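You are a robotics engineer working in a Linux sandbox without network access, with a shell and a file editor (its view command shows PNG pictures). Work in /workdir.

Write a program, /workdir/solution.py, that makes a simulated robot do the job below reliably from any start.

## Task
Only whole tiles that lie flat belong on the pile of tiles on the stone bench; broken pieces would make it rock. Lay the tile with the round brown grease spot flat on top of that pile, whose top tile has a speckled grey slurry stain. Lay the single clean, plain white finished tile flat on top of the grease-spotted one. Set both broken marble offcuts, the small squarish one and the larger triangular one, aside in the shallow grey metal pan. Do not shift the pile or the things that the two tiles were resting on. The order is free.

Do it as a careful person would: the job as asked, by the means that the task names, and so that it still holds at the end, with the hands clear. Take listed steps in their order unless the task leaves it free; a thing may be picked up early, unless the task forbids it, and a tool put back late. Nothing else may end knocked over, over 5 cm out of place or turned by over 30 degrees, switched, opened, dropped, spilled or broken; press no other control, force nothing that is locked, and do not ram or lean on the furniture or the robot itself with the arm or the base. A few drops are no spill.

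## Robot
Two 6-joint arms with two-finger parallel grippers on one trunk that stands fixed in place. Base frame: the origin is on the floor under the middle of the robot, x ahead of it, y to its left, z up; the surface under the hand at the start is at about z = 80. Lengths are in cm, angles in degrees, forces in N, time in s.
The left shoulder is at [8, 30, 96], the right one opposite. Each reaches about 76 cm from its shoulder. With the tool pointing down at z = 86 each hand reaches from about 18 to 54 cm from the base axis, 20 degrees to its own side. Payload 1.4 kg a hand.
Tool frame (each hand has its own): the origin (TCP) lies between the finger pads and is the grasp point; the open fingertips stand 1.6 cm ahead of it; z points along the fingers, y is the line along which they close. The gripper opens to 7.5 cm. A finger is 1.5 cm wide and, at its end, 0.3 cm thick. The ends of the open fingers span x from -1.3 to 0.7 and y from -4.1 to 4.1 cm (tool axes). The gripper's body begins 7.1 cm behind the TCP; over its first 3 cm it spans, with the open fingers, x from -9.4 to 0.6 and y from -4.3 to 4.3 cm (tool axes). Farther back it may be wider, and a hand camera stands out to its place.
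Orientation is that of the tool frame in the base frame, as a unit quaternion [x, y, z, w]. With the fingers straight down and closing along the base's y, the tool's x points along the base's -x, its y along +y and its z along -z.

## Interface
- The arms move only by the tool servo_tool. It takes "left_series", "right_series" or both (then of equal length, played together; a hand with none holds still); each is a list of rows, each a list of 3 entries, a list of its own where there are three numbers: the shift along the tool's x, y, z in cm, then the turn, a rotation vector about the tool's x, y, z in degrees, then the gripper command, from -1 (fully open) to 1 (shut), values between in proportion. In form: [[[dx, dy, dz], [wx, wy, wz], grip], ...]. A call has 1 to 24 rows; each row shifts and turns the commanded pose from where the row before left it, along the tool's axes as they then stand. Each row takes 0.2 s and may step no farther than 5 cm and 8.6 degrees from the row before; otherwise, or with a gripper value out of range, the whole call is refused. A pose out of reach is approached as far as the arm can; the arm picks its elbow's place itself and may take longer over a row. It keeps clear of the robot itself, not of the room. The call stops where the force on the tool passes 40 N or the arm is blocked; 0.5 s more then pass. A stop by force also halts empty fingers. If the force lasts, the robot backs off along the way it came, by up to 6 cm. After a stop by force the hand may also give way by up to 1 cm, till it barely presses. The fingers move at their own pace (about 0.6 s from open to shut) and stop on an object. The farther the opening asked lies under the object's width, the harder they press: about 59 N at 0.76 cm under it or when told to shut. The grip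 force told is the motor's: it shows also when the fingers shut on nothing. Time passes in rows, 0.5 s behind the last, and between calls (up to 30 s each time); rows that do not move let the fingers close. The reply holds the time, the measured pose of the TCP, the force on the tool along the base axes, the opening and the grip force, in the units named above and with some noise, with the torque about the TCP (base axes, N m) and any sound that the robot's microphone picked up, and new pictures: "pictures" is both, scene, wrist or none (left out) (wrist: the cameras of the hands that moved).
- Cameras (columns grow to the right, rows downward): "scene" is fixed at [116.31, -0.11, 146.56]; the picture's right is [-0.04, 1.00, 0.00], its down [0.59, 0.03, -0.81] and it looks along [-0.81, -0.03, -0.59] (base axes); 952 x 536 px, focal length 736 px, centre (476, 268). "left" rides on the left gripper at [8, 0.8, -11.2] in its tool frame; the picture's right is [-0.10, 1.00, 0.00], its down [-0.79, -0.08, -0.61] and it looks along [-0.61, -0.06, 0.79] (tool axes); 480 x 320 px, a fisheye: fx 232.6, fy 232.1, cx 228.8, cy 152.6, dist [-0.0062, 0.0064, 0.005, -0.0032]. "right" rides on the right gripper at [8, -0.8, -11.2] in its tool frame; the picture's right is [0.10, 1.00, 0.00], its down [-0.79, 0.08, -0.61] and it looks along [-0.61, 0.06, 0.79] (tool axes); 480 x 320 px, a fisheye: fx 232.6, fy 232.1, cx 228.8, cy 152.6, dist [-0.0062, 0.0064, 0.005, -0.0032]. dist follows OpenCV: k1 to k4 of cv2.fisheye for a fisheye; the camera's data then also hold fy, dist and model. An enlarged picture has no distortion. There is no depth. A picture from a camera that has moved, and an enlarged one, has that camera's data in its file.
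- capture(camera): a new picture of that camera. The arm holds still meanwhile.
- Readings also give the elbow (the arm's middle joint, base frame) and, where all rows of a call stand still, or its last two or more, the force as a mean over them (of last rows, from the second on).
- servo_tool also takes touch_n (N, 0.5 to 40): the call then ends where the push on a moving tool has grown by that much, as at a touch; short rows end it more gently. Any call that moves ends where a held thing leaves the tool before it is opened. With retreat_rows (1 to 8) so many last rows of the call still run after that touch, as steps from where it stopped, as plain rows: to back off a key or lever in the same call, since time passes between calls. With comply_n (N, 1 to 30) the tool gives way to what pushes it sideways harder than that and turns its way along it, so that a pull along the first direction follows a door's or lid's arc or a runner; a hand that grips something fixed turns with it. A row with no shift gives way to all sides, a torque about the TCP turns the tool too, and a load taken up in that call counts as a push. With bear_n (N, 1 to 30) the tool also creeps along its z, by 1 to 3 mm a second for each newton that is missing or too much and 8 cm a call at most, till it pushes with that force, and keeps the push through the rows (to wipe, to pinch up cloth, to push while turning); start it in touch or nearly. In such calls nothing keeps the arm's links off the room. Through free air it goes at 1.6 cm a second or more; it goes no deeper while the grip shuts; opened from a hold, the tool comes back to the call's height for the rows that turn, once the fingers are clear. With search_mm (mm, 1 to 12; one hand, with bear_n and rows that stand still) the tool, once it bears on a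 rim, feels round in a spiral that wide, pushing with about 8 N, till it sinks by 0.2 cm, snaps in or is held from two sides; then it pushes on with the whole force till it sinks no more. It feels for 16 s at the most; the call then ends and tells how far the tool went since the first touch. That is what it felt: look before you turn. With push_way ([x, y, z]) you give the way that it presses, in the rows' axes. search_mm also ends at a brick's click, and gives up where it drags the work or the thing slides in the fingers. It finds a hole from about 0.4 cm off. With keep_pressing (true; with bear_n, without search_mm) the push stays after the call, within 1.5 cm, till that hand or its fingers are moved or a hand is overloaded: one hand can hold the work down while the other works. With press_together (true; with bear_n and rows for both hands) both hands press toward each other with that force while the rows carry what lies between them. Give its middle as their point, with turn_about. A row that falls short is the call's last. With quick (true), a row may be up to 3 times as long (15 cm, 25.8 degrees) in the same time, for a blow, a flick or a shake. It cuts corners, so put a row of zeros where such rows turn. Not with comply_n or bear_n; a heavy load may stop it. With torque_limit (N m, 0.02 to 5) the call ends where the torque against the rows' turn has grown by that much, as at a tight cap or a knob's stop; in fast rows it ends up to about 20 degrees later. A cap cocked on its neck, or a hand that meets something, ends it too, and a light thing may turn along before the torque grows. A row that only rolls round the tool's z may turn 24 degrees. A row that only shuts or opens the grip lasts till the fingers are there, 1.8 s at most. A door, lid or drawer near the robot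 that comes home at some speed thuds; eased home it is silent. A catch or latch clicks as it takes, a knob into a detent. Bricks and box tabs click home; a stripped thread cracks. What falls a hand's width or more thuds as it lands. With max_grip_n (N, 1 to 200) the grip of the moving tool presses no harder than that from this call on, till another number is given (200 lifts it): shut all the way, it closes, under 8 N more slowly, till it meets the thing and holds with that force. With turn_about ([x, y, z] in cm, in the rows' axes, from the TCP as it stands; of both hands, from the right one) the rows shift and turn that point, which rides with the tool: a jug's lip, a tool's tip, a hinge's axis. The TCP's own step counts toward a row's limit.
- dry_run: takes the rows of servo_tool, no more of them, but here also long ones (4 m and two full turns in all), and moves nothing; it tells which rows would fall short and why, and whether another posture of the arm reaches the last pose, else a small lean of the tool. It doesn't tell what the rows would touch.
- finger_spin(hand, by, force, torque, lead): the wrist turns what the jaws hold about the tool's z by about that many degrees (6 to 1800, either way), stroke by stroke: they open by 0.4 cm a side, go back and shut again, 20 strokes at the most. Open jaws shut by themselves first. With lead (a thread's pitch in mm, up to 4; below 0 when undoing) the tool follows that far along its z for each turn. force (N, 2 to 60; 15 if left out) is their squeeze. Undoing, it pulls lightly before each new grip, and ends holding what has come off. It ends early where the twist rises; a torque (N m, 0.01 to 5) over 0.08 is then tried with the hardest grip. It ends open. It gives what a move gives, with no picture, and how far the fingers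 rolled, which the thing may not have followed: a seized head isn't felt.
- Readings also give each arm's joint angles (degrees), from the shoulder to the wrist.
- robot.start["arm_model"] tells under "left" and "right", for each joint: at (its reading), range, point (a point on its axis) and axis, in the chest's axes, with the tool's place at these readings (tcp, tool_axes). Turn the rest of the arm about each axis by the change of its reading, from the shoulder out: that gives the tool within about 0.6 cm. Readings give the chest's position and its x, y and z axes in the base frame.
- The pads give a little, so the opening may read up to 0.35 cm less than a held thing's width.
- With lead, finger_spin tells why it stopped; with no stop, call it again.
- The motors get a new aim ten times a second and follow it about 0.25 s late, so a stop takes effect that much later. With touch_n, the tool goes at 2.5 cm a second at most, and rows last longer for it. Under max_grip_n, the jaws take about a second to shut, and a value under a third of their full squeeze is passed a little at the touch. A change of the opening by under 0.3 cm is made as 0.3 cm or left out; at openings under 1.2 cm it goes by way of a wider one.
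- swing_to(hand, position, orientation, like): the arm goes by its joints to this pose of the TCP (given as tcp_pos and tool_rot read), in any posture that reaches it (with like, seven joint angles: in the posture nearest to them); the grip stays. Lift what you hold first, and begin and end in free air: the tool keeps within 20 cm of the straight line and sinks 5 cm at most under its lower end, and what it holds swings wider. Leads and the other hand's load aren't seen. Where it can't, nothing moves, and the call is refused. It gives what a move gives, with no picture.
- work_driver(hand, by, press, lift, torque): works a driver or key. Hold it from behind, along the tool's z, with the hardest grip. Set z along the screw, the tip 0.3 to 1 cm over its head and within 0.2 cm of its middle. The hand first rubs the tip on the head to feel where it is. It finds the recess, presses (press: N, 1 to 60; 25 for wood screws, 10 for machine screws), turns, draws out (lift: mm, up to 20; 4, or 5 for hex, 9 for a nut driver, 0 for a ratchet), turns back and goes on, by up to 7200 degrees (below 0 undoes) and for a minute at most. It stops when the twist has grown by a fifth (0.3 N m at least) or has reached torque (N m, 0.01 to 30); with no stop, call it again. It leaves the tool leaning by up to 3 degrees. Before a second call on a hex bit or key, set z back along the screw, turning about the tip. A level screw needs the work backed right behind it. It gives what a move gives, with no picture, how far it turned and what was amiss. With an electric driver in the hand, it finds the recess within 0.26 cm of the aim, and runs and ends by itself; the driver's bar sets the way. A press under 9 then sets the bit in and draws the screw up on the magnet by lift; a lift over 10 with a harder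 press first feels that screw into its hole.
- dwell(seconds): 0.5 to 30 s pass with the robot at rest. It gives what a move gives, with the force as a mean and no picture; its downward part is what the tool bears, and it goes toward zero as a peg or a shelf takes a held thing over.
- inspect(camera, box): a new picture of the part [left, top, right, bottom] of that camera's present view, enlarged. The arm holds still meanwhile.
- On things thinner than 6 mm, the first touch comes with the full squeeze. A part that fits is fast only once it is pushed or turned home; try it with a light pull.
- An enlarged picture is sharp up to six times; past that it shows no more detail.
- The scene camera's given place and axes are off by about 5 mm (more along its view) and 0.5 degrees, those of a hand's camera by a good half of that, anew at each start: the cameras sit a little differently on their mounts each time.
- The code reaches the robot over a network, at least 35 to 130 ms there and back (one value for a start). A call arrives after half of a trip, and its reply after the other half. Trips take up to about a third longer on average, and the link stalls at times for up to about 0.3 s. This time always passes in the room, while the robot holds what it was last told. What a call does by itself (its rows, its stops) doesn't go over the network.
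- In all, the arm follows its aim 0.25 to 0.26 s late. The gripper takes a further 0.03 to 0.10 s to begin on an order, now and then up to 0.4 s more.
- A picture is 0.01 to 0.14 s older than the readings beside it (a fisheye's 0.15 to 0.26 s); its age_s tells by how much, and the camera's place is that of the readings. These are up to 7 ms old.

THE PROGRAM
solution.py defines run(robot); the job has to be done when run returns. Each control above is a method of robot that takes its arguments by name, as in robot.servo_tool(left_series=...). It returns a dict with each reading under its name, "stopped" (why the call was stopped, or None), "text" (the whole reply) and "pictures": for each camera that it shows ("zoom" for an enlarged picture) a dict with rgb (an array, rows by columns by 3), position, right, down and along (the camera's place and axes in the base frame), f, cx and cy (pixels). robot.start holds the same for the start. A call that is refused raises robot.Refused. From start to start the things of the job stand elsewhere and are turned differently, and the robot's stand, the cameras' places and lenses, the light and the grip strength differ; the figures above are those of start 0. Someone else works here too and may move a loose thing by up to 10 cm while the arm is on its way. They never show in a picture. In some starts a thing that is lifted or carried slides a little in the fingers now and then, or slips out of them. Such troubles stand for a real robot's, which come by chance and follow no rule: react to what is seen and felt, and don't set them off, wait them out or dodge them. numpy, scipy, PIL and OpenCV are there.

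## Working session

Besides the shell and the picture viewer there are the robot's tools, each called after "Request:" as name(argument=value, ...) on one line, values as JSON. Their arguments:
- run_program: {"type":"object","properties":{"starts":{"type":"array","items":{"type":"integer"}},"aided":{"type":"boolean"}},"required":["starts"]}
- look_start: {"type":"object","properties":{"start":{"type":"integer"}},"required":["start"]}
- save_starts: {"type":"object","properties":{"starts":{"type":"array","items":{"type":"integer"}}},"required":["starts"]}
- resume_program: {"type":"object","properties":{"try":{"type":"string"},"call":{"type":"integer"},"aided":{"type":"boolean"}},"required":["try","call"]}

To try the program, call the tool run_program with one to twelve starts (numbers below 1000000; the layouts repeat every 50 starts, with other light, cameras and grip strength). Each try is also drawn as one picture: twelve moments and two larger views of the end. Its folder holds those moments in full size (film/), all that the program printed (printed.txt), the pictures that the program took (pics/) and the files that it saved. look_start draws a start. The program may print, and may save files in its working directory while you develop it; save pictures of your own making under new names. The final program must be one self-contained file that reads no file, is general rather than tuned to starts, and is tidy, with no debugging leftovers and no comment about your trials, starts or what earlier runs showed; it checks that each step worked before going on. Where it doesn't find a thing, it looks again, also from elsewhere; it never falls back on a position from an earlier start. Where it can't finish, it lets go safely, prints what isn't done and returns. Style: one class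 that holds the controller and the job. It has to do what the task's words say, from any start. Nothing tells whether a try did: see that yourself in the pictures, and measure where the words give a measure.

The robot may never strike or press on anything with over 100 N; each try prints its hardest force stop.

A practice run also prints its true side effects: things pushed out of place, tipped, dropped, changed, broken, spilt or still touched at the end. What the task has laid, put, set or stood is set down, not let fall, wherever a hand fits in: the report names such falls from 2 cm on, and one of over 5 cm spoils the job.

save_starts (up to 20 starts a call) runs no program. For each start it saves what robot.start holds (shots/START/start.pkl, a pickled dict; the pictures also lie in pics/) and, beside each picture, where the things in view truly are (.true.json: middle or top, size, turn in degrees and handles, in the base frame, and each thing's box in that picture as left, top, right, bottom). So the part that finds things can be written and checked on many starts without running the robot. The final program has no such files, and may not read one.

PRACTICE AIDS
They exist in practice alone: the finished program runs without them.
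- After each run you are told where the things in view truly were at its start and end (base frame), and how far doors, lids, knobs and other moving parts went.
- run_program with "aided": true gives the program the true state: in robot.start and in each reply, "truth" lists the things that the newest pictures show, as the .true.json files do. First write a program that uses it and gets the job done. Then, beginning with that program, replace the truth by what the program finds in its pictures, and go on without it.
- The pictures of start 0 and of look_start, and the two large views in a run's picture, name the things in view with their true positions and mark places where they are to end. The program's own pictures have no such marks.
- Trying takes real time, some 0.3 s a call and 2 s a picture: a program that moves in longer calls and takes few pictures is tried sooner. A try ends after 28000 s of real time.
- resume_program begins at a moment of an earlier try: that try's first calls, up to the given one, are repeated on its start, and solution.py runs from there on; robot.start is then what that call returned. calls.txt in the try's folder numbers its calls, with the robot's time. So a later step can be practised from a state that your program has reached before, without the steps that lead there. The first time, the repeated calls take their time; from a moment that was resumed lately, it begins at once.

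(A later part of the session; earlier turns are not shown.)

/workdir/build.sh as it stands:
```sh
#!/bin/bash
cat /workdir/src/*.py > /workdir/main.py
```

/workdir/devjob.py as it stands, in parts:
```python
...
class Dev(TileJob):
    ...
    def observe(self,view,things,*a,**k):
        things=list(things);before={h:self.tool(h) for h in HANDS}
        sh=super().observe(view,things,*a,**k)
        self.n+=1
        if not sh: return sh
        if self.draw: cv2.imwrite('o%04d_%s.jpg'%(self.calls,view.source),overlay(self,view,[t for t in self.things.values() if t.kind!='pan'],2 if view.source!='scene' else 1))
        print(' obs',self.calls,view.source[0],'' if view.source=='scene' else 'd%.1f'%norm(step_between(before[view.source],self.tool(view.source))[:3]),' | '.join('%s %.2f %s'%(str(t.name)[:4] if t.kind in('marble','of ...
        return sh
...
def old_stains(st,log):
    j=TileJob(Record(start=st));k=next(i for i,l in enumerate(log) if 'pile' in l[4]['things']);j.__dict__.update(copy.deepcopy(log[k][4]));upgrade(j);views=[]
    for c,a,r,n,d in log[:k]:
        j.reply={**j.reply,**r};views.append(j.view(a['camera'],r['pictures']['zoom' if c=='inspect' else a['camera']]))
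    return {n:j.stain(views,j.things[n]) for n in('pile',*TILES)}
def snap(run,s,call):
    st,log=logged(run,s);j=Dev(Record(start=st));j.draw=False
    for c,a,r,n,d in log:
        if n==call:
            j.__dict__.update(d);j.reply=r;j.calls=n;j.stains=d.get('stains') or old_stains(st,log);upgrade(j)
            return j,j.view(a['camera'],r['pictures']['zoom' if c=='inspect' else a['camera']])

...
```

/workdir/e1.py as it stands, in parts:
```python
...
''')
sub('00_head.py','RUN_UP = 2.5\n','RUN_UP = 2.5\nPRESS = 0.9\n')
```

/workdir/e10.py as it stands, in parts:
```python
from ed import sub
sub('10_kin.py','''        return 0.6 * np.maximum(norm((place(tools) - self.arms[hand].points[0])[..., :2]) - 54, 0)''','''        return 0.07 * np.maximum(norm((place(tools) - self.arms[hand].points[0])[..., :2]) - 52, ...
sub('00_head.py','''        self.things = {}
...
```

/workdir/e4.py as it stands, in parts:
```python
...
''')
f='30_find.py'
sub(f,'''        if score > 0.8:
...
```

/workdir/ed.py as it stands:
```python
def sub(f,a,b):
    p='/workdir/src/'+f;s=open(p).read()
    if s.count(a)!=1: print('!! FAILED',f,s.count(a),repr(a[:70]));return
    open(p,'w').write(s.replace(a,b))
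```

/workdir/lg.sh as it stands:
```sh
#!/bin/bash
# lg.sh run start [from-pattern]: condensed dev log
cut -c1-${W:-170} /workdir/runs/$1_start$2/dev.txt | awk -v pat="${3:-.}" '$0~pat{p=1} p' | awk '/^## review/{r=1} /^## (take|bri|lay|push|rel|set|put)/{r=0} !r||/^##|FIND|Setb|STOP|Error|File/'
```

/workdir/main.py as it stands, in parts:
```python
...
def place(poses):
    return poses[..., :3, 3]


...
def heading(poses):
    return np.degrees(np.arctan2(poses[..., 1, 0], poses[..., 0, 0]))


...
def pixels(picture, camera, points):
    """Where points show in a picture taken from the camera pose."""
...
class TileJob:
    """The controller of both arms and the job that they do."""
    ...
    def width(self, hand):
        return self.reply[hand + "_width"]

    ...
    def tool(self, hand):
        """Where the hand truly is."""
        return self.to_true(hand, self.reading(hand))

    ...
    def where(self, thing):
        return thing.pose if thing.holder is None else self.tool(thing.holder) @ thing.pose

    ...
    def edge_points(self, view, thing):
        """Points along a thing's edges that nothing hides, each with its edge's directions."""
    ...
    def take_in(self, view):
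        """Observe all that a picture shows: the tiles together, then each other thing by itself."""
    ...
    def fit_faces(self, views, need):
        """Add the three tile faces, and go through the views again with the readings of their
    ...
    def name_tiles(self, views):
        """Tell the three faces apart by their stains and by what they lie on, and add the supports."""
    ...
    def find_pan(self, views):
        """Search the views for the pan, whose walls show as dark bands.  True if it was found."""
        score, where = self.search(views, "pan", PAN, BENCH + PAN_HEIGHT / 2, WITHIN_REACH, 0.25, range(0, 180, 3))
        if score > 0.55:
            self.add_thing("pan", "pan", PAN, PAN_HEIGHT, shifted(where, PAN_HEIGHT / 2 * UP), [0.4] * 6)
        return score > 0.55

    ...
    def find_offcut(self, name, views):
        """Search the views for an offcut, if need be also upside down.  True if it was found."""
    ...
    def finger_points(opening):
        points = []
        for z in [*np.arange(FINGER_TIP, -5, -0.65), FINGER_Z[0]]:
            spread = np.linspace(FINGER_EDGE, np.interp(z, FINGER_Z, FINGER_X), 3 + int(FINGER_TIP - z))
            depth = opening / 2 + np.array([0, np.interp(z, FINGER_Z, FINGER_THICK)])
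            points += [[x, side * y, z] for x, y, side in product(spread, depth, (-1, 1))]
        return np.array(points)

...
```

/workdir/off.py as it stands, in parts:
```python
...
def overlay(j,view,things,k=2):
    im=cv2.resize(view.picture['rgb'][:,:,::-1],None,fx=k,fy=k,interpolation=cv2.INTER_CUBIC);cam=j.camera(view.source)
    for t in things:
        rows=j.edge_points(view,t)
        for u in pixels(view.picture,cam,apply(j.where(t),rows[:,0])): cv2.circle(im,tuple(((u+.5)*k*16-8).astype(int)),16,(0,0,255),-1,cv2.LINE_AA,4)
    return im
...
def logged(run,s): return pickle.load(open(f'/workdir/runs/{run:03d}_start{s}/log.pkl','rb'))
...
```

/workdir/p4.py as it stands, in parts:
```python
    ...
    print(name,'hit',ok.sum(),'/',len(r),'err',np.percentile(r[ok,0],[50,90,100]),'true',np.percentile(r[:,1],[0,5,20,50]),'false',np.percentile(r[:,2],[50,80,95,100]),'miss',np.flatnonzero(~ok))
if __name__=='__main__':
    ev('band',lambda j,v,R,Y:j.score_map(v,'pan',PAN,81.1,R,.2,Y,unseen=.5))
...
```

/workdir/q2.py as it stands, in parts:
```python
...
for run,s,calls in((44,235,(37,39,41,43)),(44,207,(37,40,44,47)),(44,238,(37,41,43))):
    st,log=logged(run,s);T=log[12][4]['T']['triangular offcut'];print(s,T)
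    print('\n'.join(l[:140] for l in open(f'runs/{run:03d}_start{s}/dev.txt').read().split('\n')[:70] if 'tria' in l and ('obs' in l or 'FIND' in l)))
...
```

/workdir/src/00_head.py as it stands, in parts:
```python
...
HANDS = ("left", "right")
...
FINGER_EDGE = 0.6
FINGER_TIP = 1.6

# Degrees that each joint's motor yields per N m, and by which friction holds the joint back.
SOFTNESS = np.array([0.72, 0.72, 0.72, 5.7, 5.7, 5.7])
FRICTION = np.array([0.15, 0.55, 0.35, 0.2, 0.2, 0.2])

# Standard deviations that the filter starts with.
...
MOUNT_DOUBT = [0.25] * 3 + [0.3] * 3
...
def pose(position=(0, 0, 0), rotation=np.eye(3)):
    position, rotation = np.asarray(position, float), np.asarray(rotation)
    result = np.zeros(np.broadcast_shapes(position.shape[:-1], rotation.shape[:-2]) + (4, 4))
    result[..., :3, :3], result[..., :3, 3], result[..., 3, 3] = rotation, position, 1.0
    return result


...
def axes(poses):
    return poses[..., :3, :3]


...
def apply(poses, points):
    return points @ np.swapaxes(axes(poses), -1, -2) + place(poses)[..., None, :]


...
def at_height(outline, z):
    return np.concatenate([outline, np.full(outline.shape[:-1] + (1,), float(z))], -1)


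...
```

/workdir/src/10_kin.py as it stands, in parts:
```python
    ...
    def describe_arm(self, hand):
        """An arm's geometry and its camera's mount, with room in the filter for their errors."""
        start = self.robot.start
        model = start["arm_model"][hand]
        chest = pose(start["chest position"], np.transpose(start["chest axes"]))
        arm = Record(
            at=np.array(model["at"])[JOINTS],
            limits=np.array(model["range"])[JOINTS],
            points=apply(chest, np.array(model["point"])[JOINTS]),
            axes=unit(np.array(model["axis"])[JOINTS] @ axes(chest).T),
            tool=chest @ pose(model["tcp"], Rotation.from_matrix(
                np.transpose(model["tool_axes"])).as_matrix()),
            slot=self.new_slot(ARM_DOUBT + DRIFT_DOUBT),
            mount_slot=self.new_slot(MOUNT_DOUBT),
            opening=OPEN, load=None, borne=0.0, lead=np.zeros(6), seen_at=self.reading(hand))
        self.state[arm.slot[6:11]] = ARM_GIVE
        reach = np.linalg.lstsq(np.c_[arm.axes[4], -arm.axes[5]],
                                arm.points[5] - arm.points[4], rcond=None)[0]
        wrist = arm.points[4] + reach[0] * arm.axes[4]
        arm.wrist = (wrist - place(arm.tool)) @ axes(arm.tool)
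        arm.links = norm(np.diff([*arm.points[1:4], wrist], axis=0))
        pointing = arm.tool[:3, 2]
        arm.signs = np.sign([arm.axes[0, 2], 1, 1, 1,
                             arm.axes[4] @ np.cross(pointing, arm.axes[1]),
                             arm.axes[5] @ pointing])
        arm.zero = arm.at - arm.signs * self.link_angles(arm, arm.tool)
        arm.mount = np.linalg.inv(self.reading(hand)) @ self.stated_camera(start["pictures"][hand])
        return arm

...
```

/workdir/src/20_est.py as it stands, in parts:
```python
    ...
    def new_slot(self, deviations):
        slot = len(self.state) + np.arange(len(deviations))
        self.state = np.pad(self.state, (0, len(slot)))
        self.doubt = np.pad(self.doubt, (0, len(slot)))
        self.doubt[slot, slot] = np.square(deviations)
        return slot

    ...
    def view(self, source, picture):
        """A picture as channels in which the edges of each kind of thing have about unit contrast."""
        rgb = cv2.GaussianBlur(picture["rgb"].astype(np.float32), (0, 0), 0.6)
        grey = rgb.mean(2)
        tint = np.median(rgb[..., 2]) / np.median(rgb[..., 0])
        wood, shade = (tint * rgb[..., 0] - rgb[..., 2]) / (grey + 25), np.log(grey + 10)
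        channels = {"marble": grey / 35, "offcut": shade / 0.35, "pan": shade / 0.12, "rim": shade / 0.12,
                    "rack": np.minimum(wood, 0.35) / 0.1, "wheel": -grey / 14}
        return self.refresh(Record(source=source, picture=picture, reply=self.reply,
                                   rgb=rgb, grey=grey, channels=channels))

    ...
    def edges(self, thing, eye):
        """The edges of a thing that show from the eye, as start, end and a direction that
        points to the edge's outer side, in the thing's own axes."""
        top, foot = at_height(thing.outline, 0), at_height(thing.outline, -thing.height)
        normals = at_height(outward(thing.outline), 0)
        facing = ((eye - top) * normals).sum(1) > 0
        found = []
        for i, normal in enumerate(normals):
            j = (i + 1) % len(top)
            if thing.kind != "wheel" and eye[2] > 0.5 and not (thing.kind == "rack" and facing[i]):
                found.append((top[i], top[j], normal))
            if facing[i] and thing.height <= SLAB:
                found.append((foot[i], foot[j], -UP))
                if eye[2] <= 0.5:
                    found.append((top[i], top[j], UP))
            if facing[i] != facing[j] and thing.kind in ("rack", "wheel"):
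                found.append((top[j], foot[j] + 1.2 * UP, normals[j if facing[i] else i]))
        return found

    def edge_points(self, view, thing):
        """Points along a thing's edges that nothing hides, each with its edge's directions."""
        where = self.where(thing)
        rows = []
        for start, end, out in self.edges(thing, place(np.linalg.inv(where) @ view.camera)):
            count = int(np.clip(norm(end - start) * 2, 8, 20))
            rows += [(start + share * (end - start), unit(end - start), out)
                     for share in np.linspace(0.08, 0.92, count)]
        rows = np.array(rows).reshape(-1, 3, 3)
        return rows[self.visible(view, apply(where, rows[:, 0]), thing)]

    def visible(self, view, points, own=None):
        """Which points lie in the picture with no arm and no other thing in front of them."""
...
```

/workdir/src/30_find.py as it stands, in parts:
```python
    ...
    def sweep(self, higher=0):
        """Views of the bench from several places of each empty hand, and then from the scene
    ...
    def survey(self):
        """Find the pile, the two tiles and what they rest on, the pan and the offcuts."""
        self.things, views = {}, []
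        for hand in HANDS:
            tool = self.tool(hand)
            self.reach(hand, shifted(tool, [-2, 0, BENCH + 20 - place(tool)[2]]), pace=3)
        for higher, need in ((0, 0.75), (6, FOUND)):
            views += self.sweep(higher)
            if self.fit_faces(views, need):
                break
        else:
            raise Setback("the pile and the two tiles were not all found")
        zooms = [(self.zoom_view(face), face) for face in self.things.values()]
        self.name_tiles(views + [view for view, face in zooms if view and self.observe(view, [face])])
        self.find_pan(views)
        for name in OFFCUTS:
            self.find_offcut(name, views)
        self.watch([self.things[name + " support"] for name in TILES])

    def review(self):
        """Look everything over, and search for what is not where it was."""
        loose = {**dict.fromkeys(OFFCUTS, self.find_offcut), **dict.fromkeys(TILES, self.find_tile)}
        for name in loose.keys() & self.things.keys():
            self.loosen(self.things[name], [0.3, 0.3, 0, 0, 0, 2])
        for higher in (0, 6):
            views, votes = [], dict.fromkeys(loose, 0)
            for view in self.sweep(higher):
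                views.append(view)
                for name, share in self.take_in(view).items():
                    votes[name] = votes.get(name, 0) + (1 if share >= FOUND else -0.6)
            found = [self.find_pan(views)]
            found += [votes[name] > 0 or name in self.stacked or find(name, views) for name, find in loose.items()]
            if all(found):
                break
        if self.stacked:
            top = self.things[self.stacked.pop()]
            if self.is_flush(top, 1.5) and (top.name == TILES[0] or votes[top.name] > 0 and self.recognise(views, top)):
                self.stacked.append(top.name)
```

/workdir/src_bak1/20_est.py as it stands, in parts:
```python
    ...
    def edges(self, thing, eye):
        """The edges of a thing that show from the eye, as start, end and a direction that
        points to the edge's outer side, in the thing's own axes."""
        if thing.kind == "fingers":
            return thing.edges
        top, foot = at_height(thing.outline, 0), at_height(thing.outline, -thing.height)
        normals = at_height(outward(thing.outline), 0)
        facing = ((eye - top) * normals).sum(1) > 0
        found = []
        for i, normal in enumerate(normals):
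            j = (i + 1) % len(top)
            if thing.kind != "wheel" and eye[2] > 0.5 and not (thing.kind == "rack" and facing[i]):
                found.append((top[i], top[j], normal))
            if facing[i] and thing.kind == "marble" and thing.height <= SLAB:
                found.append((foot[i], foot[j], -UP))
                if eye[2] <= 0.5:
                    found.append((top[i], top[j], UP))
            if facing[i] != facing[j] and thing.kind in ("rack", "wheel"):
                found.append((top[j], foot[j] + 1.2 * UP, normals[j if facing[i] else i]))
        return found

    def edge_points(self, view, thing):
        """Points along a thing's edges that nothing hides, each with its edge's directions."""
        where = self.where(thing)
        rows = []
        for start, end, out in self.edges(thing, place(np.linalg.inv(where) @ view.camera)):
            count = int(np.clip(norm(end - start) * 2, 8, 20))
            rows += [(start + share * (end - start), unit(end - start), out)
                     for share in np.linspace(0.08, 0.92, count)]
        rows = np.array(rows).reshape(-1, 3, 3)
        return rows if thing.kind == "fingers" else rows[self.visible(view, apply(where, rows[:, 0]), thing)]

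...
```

```bash
cd /workdir; cat ed.py; cat > s3.py <<'E'
from ed import *
sub('00_head.py','''FINGER_TIP = 1.6
''','''FINGER_TIP = 1.6

# The outer and the inner edge that an open finger shows to its hand's camera, in the tool's axes.
FINGER_OUTLINE = np.array([[[0.6, 5.94, -4.8], [0.6, 4.45, -1.25], [0.6, 4.01, 1.2]],
                           [[-4.44, 4.0, -2.5], [-2.06, 3.82, 0.0], [-0.93, 3.79, 1.2]]])
''')
sub('10_kin.py','''            mount_slot=self.new_slot(MOUNT_DOUBT),
''','''            mount_slot=self.new_slot(MOUNT_DOUBT),
            fingers=Record(name="fingers", kind="fingers", pose=pose(), holder=hand, slot=self.new_slot([0] * 6)),
''')
sub('20_est.py','''"wheel": -grey / 14}''','''"wheel": -grey / 14, "fingers": -shade / 0.3}''')
sub('20_est.py','''        top, foot = at_height(thing.outline, 0), at_height(thing.outline, -thing.height)
''','''        if thing.kind == "fingers":
            return [(*(line[i:i + 2] * [1, side, 1]), [0, side * out, 0])
                    for line, out in zip(FINGER_OUTLINE, (1, -1)) for i, side in product((0, 1), (1, -1))]
        top, foot = at_height(thing.outline, 0), at_height(thing.outline, -thing.height)
''')
sub('20_est.py','''        return rows[self.visible(view, apply(where, rows[:, 0]), thing)]''',
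'''        return rows if thing.kind == "fingers" else rows[self.visible(view, apply(where, rows[:, 0]), thing)]''')
sub('30_find.py','''            views += self.sweep(higher)
            if self.fit_faces''','''            for view in self.sweep(higher):
                views.append(view)
                if view.source in HANDS:
                    self.observe(view, [self.arms[view.source].fingers])
            if self.fit_faces''')
sub('30_find.py','''        """Find the pile, the two tiles and what they rest on, the pan and the offcuts."""''',
'''        """Find the pile, the two tiles and what they rest on, the pan and the offcuts.  The outline
        of the open fingers tells how the hands' cameras sit on their mounts."""''')
E
python s3.py; ./build.sh
cat > s4.py <<'E'
from devjob import *
import glob
def replay(run,s,cal=True,verbose=False,cls=TileJob):
    st,log=logged(run,s);j=cls(Record(start=st));views=[];out=[];fs=[]
    k=next(i for i,l in enumerate(log) if l[0]=='inspect')
    for c,a,r,n,d in log[:k]:
        j.reply={**j.reply,**r};v=j.view(a['camera'],r['pictures'][a['camera']]);views.append(v)
        if cal and v.source in HANDS: fs.append(j.observe(v,[j.arms[v.source].fingers]).get('fingers',0))
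    return j,views,log,k,fs
if __name__=='__main__':
    for d in sorted(glob.glob('runs/04[34]_start*')):
        run,s=int(d[5:8]),int(d.split('start')[1])
        j,views,log,k,fs=replay(run,s)
        old=log[-1][4]
        print(s,np.array(fs),*[ (j.state[j.arms[h].mount_slot][:3],old['state'][old['arms'][h].mount_slot][:3]) for h in HANDS])
    print(np.sqrt(np.diag(j.doubt)[j.arms['left'].mount_slot]))
E
timeout 500 python s4.py 2>&1 | sed 's/array//g'
```

```text
def sub(f,a,b):
    p='/workdir/src/'+f;s=open(p).read()
    if s.count(a)!=1: print('!! FAILED',f,s.count(a),repr(a[:70]));return
    open(p,'w').write(s.replace(a,b))
227 [0.91 1.   0.98 1.   0.95 0.98 1.   1.  ] (([ 0.3 , -0.16, -0.  ]), ([ 0.34, -0.04,  0.04])) (([-0.32,  0.06,  0.24]), ([-0.07,  0.  ,  0.13]))
228 [0.98 0.92 1.   0.97 0.95 0.94 0.91 1.  ] (([-0.28,  0.12, -0.28]), ([-0.15,  0.13, -0.2 ])) (([ 0.22, -0.05, -0.65]), ([ 0.18,  0.02, -0.42]))
229 [0.95 0.95 1.   0.97 0.98 0.98 0.97 1.  ] (([-0.  , -0.05,  0.24]), ([0.06, 0.02, 0.14])) (([0.31, 0.24, 0.16]), ([0.29, 0.14, 0.06]))
230 [0.91 0.98 1.   0.94 0.98 0.98 0.97 1.  ] (([-0.6 ,  0.16,  0.42]), ([-0.38,  0.2 ,  0.29])) (([ 0.12,  0.2 , -0.42]), ([ 0.08,  0.1 , -0.27]))
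231 [0.92 0.91 1.   0.97 1.   0.95 0.97 0.98] (([-0.16,  0.06,  0.02]), ([-0.03,  0.07, -0.1 ])) (([ 0.11, -0.07, -0.28]), ([ 0.11, -0.12, -0.18]))
232 [1.   0.95 1.   0.89 0.94 0.98 0.89 1.  ] (([ 0.5 , -0.16, -0.26]), ([ 0.39, -0.15, -0.21])) (([-0.16, -0.2 ,  0.5 ]), ([-0.03, -0.19,  0.25]))
233 [0.98 0.86 1.   0.94 0.94 0.95 0.94 1.  ] (([-0.26,  0.09,  0.25]), ([-0.15,  0.17,  0.12])) (([-0.27,  0.33,  0.48]), ([-0.1 ,  0.21,  0.23]))
234 [0.94 0.94 1.   0.95 0.95 1.   0.91 1.  ] (([0.15, 0.19, 0.07]), ([ 0.17,  0.25, -0.04])) (([-0.07,  0.12, -0.2 ]), ([ 0.06,  0.03, -0.14]))
200 [0.98 0.95 1.   1.   0.98 1.   0.94 1.  ] (([-0.05, -0.09,  0.43]), ([ 0.12, -0.03,  0.21])) (([ 0.42, -0.06, -0.38]), ([ 0.36, -0.03, -0.24]))
204 [0.88 0.98 0.95 0.98 0.97 0.97 0.95 1.  ] (([-0.04, -0.22, -0.28]), ([ 0.07, -0.03, -0.13])) (([-0.21,  0.04,  0.03]), ([-0.06,  0.04, -0.03]))
207 [1.   0.94 1.   0.91 0.94 1.   0.86 1.  ] (([-0.16, -0.03,  0.12]), ([ 0.05,  0.1 , -0.11])) (([ 0.12, -0.1 ,  0.21]), ([ 0.15, -0.09,  0.16]))
235 [0.92 0.88 0.98 1.   0.98 1.   0.98 1.  ] (([-0.48, -0.17,  0.72]), ([-0.11, -0.03,  0.16])) (([ 0.37, -0.13,  0.1 ]), ([ 0.34, -0.1 ,  0.04]))
236 [0.91 0.97 1.   0.97 0.98 0.98 0.86 1.  ] (([-0.39, -0.05,  0.7 ]), ([-0.2 , -0.01,  0.31])) (([-0.37,  0.03,  0.28]), ([-0.18, -0.02,  0.16]))
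237 [1.   0.94 0.97 0.92 1.   0.98 0.91 1.  ] (([ 0.14, -0.02, -0.06]), ([ 0.08, -0.01, -0.04])) (([-0.01,  0.12, -0.3 ]), ([ 0.08,  0.09, -0.33]))
238 [0.92 0.95 1.   0.97 0.97 0.98 1.   1.  ] (([-0.09,  0.08,  0.06]), ([0.03, 0.17, 0.  ])) (([ 0.68,  0.05, -0.34]), ([ 0.52,  0.03, -0.31]))
239 [0.89 0.89 1.   0.97 0.98 0.98 0.89 0.98] (([-0.29,  0.14,  0.38]), ([-0.12,  0.25,  0.25])) (([-0.03, -0.04,  0.42]), ([ 0.03, -0.06,  0.26]))
[0.04 0.07 0.06 0.19 0.24 0.26]
```

```bash
cd /workdir; cat > s5.py <<'E'
from s4 import *
import re
class Neg(TileJob):
    def edge_profiles(self,view,camera,poses,seen,offsets):
        src=None
        P,S,C=TileJob.edge_profiles(self,view,camera,poses,seen,offsets)
        if seen[0][0].kind=='offcut' and not seen[0][0].fallen:
            t,rows=seen[0];k=t.kind;ch=view.channels;ch['tmp']=ch['offcut'];t.kind='tmp'
            Q,_,_=TileJob.edge_profiles(self,view,camera,poses,seen,offsets);t.kind=k
            P=np.where(rows[:,2,2:]<0,-Q,P)
        return P,S,C
def go(run,s):
    j,views,log,k,fs=replay(run,s)
    if not j.fit_faces(views,.75): return print(s,'nofit')
    zs=[]
    while log[k][0]=='inspect':
        j.reply={**j.reply,**log[k][2]};zs.append(j.view('scene',log[k][2]['pictures']['zoom']));k+=1
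        if len(zs)<=3: j.observe(zs[-1],[j.things[len(zs)-1]])
        if len(zs)==3: j.name_tiles(views+zs);j.find_pan(views);[j.find_offcut(n,views) for n in OFFCUTS]
    base=copy.deepcopy({a:getattr(j,a) for a in('state','doubt','things','arms')})
    for cls in(TileJob,Neg):
        j.__dict__.update(copy.deepcopy(base));j.__class__=cls;res=[]
        for c,a,r,n,d in log[k:k+5]:
            if c!='capture' or any(t.holder for t in d['things'].values()): break
            j.reply={**j.reply,**r};v=j.view(a['camera'],r['pictures'][a['camera']]);sh=j.take_in(v);t=j.things['triangular offcut']
            res.append(sh.get(t.name,-1));g=np.linalg.inv(j.tool(v.source))@t.pose
            if len(res)==4: break
        print(s,cls.__name__[:3],np.array(res),place(g),'z',place(t.pose)[2].round(2),flush=True)
for a in sys.argv[1:]: go(*map(int,a.split(',')))
E
(timeout 560 python s5.py 44,235 44,238 44,207 41,210 44,236 44,237 44,239 44,200 > s5a.txt 2>&1 &  timeout 560 python s5.py 43,227 43,228 43,229 43,230 43,231 43,232 43,233 43,234 > s5b.txt 2>&1; wait); cat s5a.txt s5b.txt
```

```text
235 Til [1. 1. 1. 1.] [1.08 0.66 0.83] z 80.97
235 Neg [1. 1. 1. 1.] [1.12 0.65 0.79] z 80.98
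238 Til [1. 1. 1. 1.] [0.95 1.07 0.94] z 80.96
238 Neg [1. 1. 1. 1.] [1.   1.05 0.88] z 80.97
207 Til [0.79 1.   1.   0.95] [ 0.04 -0.64  0.88] z 81.01
207 Neg [1.   1.   1.   0.93] [ 0.11 -0.63  0.78] z 81.02
210 Til [1.   0.98 0.7  0.38] [-0.8  -1.17  2.05] z 80.9
210 Neg [1.   1.   0.7  0.36] [-0.75 -1.16  1.97] z 80.92
236 Til [1. 1. 1. 1.] [0.13 0.88 1.19] z 81.0
236 Neg [1. 1. 1. 1.] [0.16 0.87 1.17] z 81.0
237 Til [ 1.    0.98  0.87 -1.  ] [ 28.55 -71.53  14.54] z 81.01
237 Neg [ 1.    0.98  0.87 -1.  ] [ 28.52 -71.46  14.51] z 81.01
239 Til [1.   1.   1.   0.81] [-0.56 -0.91  1.68] z 80.95
239 Neg [1.   1.   1.   0.78] [-0.52 -0.9   1.63] z 80.96
200 Til [1.   1.   1.   0.87] [0.65 0.82 0.61] z 81.0
200 Neg [1.   1.   1.   0.83] [0.71 0.81 0.54] z 81.0
227 Til [1. 1. 1. 1.] [0.04 0.88 1.28] z 81.04
227 Neg [1. 1. 1. 1.] [0.05 0.87 1.27] z 81.04
228 Til [0.89 0.02] [ 1.04 -1.12  5.02] z 81.0
228 Neg [0.91 0.  ] [ 1.12 -1.1   4.94] z 81.01
229 Til [1.   1.   1.   0.89] [0.56 0.85 1.2 ] z 80.99
229 Neg [1.   1.   1.   0.85] [0.62 0.83 1.13] z 81.0
230 Til [1. 1. 1. 1.] [0.57 0.98 0.69] z 80.99
230 Neg [1. 1. 1. 1.] [0.57 0.98 0.69] z 80.99
231 Til [1. 1. 1. 1.] [0.47 0.83 0.76] z 80.99
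231 Neg [1. 1. 1. 1.] [0.51 0.82 0.71] z 80.99
232 Til [0.96 1.   0.93 1.  ] [0.31 0.63 1.49] z 81.03
232 Neg [0.96 1.   0.93 1.  ] [0.31 0.63 1.49] z 81.03
233 Til [1.   1.   1.   0.91] [-0.87 -0.54  1.85] z 80.96
233 Neg [1.   1.   1.   0.89] [-0.81 -0.53  1.78] z 80.96
234 Til [0.93 0.87 0.67 0.52] [0.28 0.9  0.95] z 80.99
234 Neg [0.93 0.85 0.67 0.52] [0.34 0.86 0.83] z 81.01
```

```bash
cd /workdir; W=175 ./lg.sh 044 236 | awk '/## bring/{n++} n>=1' | grep -v "^ obs.* \(pile\|grea\|fini\|rack\|whee\|smal\)" | awk '/rake_offcut/{p=1} p' | head -90
```

```text
## rake_offcut 263 t=316 ['triangular offcut']
 reach left call 265 [ 30.  44. 102.] miss [-0.    0.04  0.19  0.19 -0.48  0.29] F [3.2, 1.2, 1.8] w 7.5
 reach right call 267 [ 43.44 -15.63  90.64] miss [-0.11  0.05 -0.11 -0.1   0.16  0.14] F [-1.6, -1.0, 1.3] w 1.38
 obs 268 r d0.0 tria 1.00 [ 0.01  0.98 -0.  ]/0.6
 reach right call 270 [ 46.33 -14.35  86.13] miss [ 0.18  0.11  0.08  0.18 -0.36 -0.1 ] F [2.3, 0.4, -1.1] w 1.38
 obs 271 r d0.0 tria 1.00 [ 0.01  0.96 -0.02]/0.5
 reach right call 273 [ 46.33 -14.38  84.11] miss [-0.05  0.08 -0.02  0.03  0.03  0.04] F [-7.3, -3.4, 0.0] w 1.38
 obs 274 r d0.0 tria 1.00 [ 0.01  0.95 -0.02]/0.4
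 reach right call 278 [ 46.33 -14.39  82.11] miss [ 0.09  0.1  -0.02  0.12 -0.32 -0.04] F [3.4, 0.4, -0.6] w 1.38
 obs 279 r d0.0 tria 1.00 [ 0.01  0.95 -0.02]/0.4
 reach right call 281 [ 46.33 -14.4   82.11] miss [ 0.    0.02  0.18 -0.34  0.24 -0.23] F [4.3, 0.2, -1.5] w 1.38
 reach right call 282 [ 45.13 -14.6   82.29] miss [-0.05  0.01 -0.22  0.07  0.08  0.15] F [4.1, 1.0, -1.4] w 1.38
 reach right call 283 [ 43.92 -14.82  82.29] miss [ 0.17 -0.06  0.2   0.08 -0.42  0.22] F [6.0, 1.0, -1.0] w 1.38
 reach right call 284 [ 42.72 -15.04  82.29] miss [ 0.16  0.01  0.17  0.01 -0.79  0.05] F [-0.7, -2.0, -0.9] w 1.38
 reach right call 286 [ 41.52 -15.26  82.29] miss [ 0.13  0.08  0.2   0.3  -0.51 -0.19] F [3.4, 0.4, -0.8] w 1.38
 reach right call 287 [ 42.63 -15.    82.5 ] miss [-0.35 -0.07 -0.06 -0.08  0.34  0.25] F [-5.3, -1.8, 2.9] w 1.38
 reach right call 289 [ 42.28 -15.07  86.43] miss [ 0.09  0.15  0.23  0.28 -0.45  0.04] F [3.9, 1.0, -0.1] w 1.38
 reach right call 291 [ 39.42 -16.37  90.95] miss [-0.31  0.   -0.2  -0.35  0.96  0.12] F [-2.1, -1.7, -3.7] w 1.38
FIND triangular offcut 292 1 True [0.4 1.  0. ]/0.0
## take_offcut 292 t=351 ['triangular offcut']
Setback: no way to take the triangular offcut to the pan
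## review 293 t=353 []
FIND pan 320 9 True [-0.5   0.25  0.  ]/0.0
## bring 320 t=380 ['triangular offcut']
## rake_offcut 320 t=380 ['triangular offcut']
 reach right call 322 [ 27.06 -13.61  90.69] miss [-0.18  0.02 -0.2   0.02  0.86 -0.11] F [-3.8, 0.1, -0.8] w 1.38
 obs 324 s  tria 0.59 [ 0.12  1.03 -0.04]/-0.0
Setback: the triangular offcut is not where it was
## review 325 t=398 []
FIND pan 352 9 True [-0.5   0.25  0.  ]/0.0
## bring 352 t=424 ['triangular offcut']
## rake_offcut 352 t=424 ['triangular offcut']
 reach right call 354 [ 27.1  -13.76  90.7 ] miss [-0.05  0.17  0.12  0.1  -0.3   0.04] F [3.1, -1.6, -1.2] w 1.38
 obs 356 s  tria 0.59 [ 0.13  1.   -0.03]/0.3
Setback: the triangular offcut is not where it was
## review 357 t=442 []
FIND pan 384 9 True [-0.5  0.   0. ]/0.0
## bring 384 t=470 ['triangular offcut']
## take_offcut 384 t=470 ['triangular offcut']
 reach right call 386 [ 37.47 -14.98  91.  ] miss [-0.16  0.12 -0.11 -0.09 -0.04  0.39] F [3.4, 1.0, 0.0] w 7.5
 obs 387 r d0.0 tria 1.00 [ 0.12  1.01 -0.01]/0.4
 reach right call 389 [ 39.35 -14.89  86.15] miss [-0.03 -0.02 -0.21 -0.18 -0.08  0.15] F [3.8, 2.2, 0.5] w 7.5
 obs 390 r d0.1 tria 1.00 [ 0.12  1.01 -0.  ]/0.4
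 reach right call 393 [ 39.35 -14.89  84.16] miss [ 0.26  0.04  0.1  -0.11 -0.52  0.  ] F [-3.7, -3.6, -1.2] w 7.5
 obs 394 r d0.0 tria 1.00 [0.12 1.02 0.01]/0.4
 reach right call 397 [ 39.35 -14.88  82.17] miss [ 0.09  0.   -0.06  0.11 -0.01 -0.02] F [2.1, 0.9, -3.2] w 7.5
 obs 398 r d0.0 tria 1.00 [0.12 1.02 0.01]/0.4
 reach right call 400 [ 39.35 -14.88  82.17] miss [-0.08 -0.13 -0.1  -0.02  0.1  -0.03] F [3.4, 1.2, -1.5] w 7.5
 reach right call 401 [ 39.35 -14.88  81.62] miss [-0.18  0.01  0.33 -0.04 -0.03  0.09] F [-1.3, -1.9, 3.1] w 7.5
 grip right call 405 4.889999999506061 -> 5.2 14.4 moved [ 0.16  0.23 -0.02  0.58 -0.44 -0.01] F [0.5, 0.1, 4.3]
 grip right call 406 0.0 -> 5.12 47.0 moved [ 0.02 -0.01 -0.   -0.09 -0.   -0.13] F [0.1, 0.5, 1.8]
 reach right call 408 [ 39.35 -14.64  85.91] miss [-0.07 -0.17 -0.1  -0.37  0.16  0.28] F [1.4, 0.8, -5.3] w 5.12
 obs 409 r d0.0 tria 1.00 [ 0.18  1.12 -0.08]/-0.8 tilt 0.2/1
 reach right call 411 [42.41 -7.6  86.34] miss [-0.05 -0.   -0.07 -0.2   0.15 -0.1 ] F [1.2, -0.4, -2.5] w 5.12
 obs 412 r d0.0 tria 0.85 [-0.58  1.24 -0.07]/-0.6 tilt 0.6/1
FIND confirm pan 413 False [ 5.5 -4.8 -4.2]/-51.0 tilt 0.0/1
 reach left call 415 [ 42.34  21.54 108.  ] miss [-0.15  0.11 -0.22  0.23  0.5  -0.16] F [4.0, 0.5, 2.6] w 7.5
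 reach left call 418 [ 39.27  11.43 103.  ] miss [-0.03 -0.07 -0.08  0.19  0.2   0.13] F [-2.5, 2.4, -2.6] w 7.5
 reach left call 421 [ 36.77  28.8  101.  ] miss [-0.07  0.04 -0.1  -0.09 -0.1   0.23] F [4.9, -1.1, 2.0] w 7.5
 reach left call 424 [ 27.45  44.02 102.  ] miss [ 0.07  0.05 -0.25 -0.14  0.48 -0.14] F [-0.7, 0.5, 2.7] w 7.5
FIND pan 426 5 False False
Setback: the pan is not where it was
## bring 427 t=519 ['triangular offcut']
 reach right call 429 [42.32 -7.57 86.1 ] miss [ 0.22  0.17  0.09  0.35 -0.49  0.08] F [0.1, -0.3, -1.8] w 5.12
 obs 430 r d0.0 tria 0.87 [-0.61  1.1  -0.01]/-0.1 tilt 1.1/1
 reach right call 432 [42.43 -7.62 86.37] miss [ 0.03  0.08  0.04  0.17 -0.24 -0.06] F [-4.2, -2.7, -4.2] w 5.12
 obs 433 r d0.0 tria 0.87 [-0.62  1.08 -0.1 ]/-0.4 tilt 0.5/1
FIND confirm pan 434 False [ 5.5 -4.9 -4.2]/-51.0 tilt 0.0/1
 reach left call 436 [ 44.7   19.71 108.  ] miss [-0.08  0.03 -0.15  0.09  0.27  0.15] F [5.1, -1.9, 3.4] w 7.5
 reach left call 439 [ 33.76  30.8  101.  ] miss [-0.06 -0.02  0.11  0.02  0.18 -0.11] F [-3.7, -0.8, -1.4] w 7.5
 reach left call 442 [ 28.01  42.18 102.  ] miss [ 0.08 -0.06  0.01 -0.31 -0.15  0.16] F [3.4, 2.1, 2.7] w 7.5
FIND pan 444 4 False False
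Setback: the pan is not where it was
## put_back 445 t=533 ['triangular offcut']
## set_offcut_down 445 t=533 ['triangular offcut']
 reach right call 447 [ 39.58 -20.49  86.1 ] miss [-0.15 -0.03  0.05 -0.07  0.21 -0.21] F [-2.1, -0.7, -6.1] w 5.12
 reach right call 449 [ 39.58 -20.49  84.1 ] miss [-0.13  0.07 -0.09  0.07  0.01  0.17] F [4.3, 1.8, -6.4] w 5.12
 reach right call 452 [ 39.58 -20.49  82.1 ] miss [ 0.08  0.12  0.09  0.05 -0.44  0.06] F [4.8, 0.8, -3.9] w 5.12
 grip right call 454 6.52 -> 6.53 0.1 moved [ 0.31  0.48  0.4   1.66 -0.79  0.18] F [1.0, 0.5, -1.8]
 reach right call 456 [ 39.58 -20.49  86.1 ] miss [ 0.02  0.09 -0.06 -0.35  0.   -0.02] F [-4.5, -2.5, 0.4] w 6.53
 reach right call 458 [ 37.74 -20.32  91.27] miss [0.11 0.06 0.09 0.11 0.02 0.05] F [2.8, 1.4, 1.3] w 6.53
## review 458 t=548 []
FIND pan 485 9 True [-0.4   0.55  0.  ]/-1.0
FIND small offcut 485 9 True [-0.3  0.2 -0.4]/0.0
## bring 485 t=575 ['triangular offcut']
## rake_offcut 485 t=575 ['triangular offcut']
 reach right call 487 [ 27.45 -17.93  90.7 ] miss [-0.12  0.06 -0.31  0.15  0.75 -0.09] F [-3.8, -1.3, -0.1] w 1.35
 obs 489 s  tria 0.58 [ 0.1   0.98 -0.03]/-0.0
Setback: the triangular offcut is not where it was
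## review 490 t=599 []
```

```bash
cd /workdir; cat > s6.py <<'E'
from devjob import *
def show(run,s,call):
    j,v=snap(run,s,call)
    for h,a in j.arms.items(): pass
    t=j.things['triangular offcut'];hand=v.source
    im=overlay(j,v,[t],2 if hand!='scene' else 1);k=2 if hand!='scene' else 1
    p=j.things['pan']
    for z,c in((0,(255,128,0)),(-2.2,(255,255,0))):
      P=np.concatenate([np.linspace(a,b,25) for a,b in zip(PAN,np.roll(PAN,1,0))])
      for u in pixels(v.picture,v.camera,apply(p.pose,at_height(P,z))): cv2.circle(im,tuple(int(x) for x in u*k),1,c,-1)
    if hand!='scene':
      for u in pixels(v.picture,v.camera,apply(j.tool(hand),j.finger_points(j.width(hand))[:24])): cv2.circle(im,tuple(int(x) for x in u*2),1,(0,255,0),-1)
    print(call,'pan',place(p.pose),heading(p.pose),j.T['pan']['centre'],j.T['pan']['yaw'],'tri',place(t.pose),j.T[t.name]['centre'],j.T[t.name]['yaw'],len(j.edge_points(v,t)))
    return cv2.resize(im,(720,480))
ims=[show(*map(int,a.split(','))) for a in sys.argv[1:]]
while len(ims)%2: ims.append(0*ims[0])
cv2.imwrite('p1.png',np.vstack([np.hstack(ims[i:i+2]) for i in range(0,len(ims),2)]))
E
timeout 300 python s6.py 44,236,279 44,236,292 44,236,323 44,236,324 44,236,398 44,236,409
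```

```text
279 pan [41.45 -3.75 82.2 ] 89.99999999999999 [42.0, -4.0, 81.1] 180.0 tri [ 40.81 -15.15  80.98] [40.8, -16.1, 80.5] 171.0 46
292 pan [41.45 -3.75 82.2 ] 89.99999999999999 [42.0, -4.0, 81.1] 180.0 tri [ 36.59 -15.92  80.98] [39.6, -15.4, 80.5] 174.0 23
323 pan [41.5  -3.75 82.2 ] 89.99999999999999 [42.0, -4.0, 81.1] 180.0 tri [ 39.73 -14.37  80.97] [39.6, -15.4, 80.5] 174.0 0
324 pan [41.5  -3.75 82.2 ] 89.99999999999999 [42.0, -4.0, 81.1] 180.0 tri [ 39.72 -14.37  80.96] [39.6, -15.4, 80.5] 174.0 65
398 pan [41.5 -4.  82.2] 89.99999999999999 [42.0, -4.0, 81.1] 180.0 tri [ 39.72 -14.38  81.01] [39.6, -15.4, 80.5] 174.0 61
409 pan [41.5 -4.  82.2] 89.99999999999999 [41.5, -4.3, 84.8] -177.0 tri [-0.04  0.25  0.99] [39.4, -15.4, 84.3] -177.0 55
```

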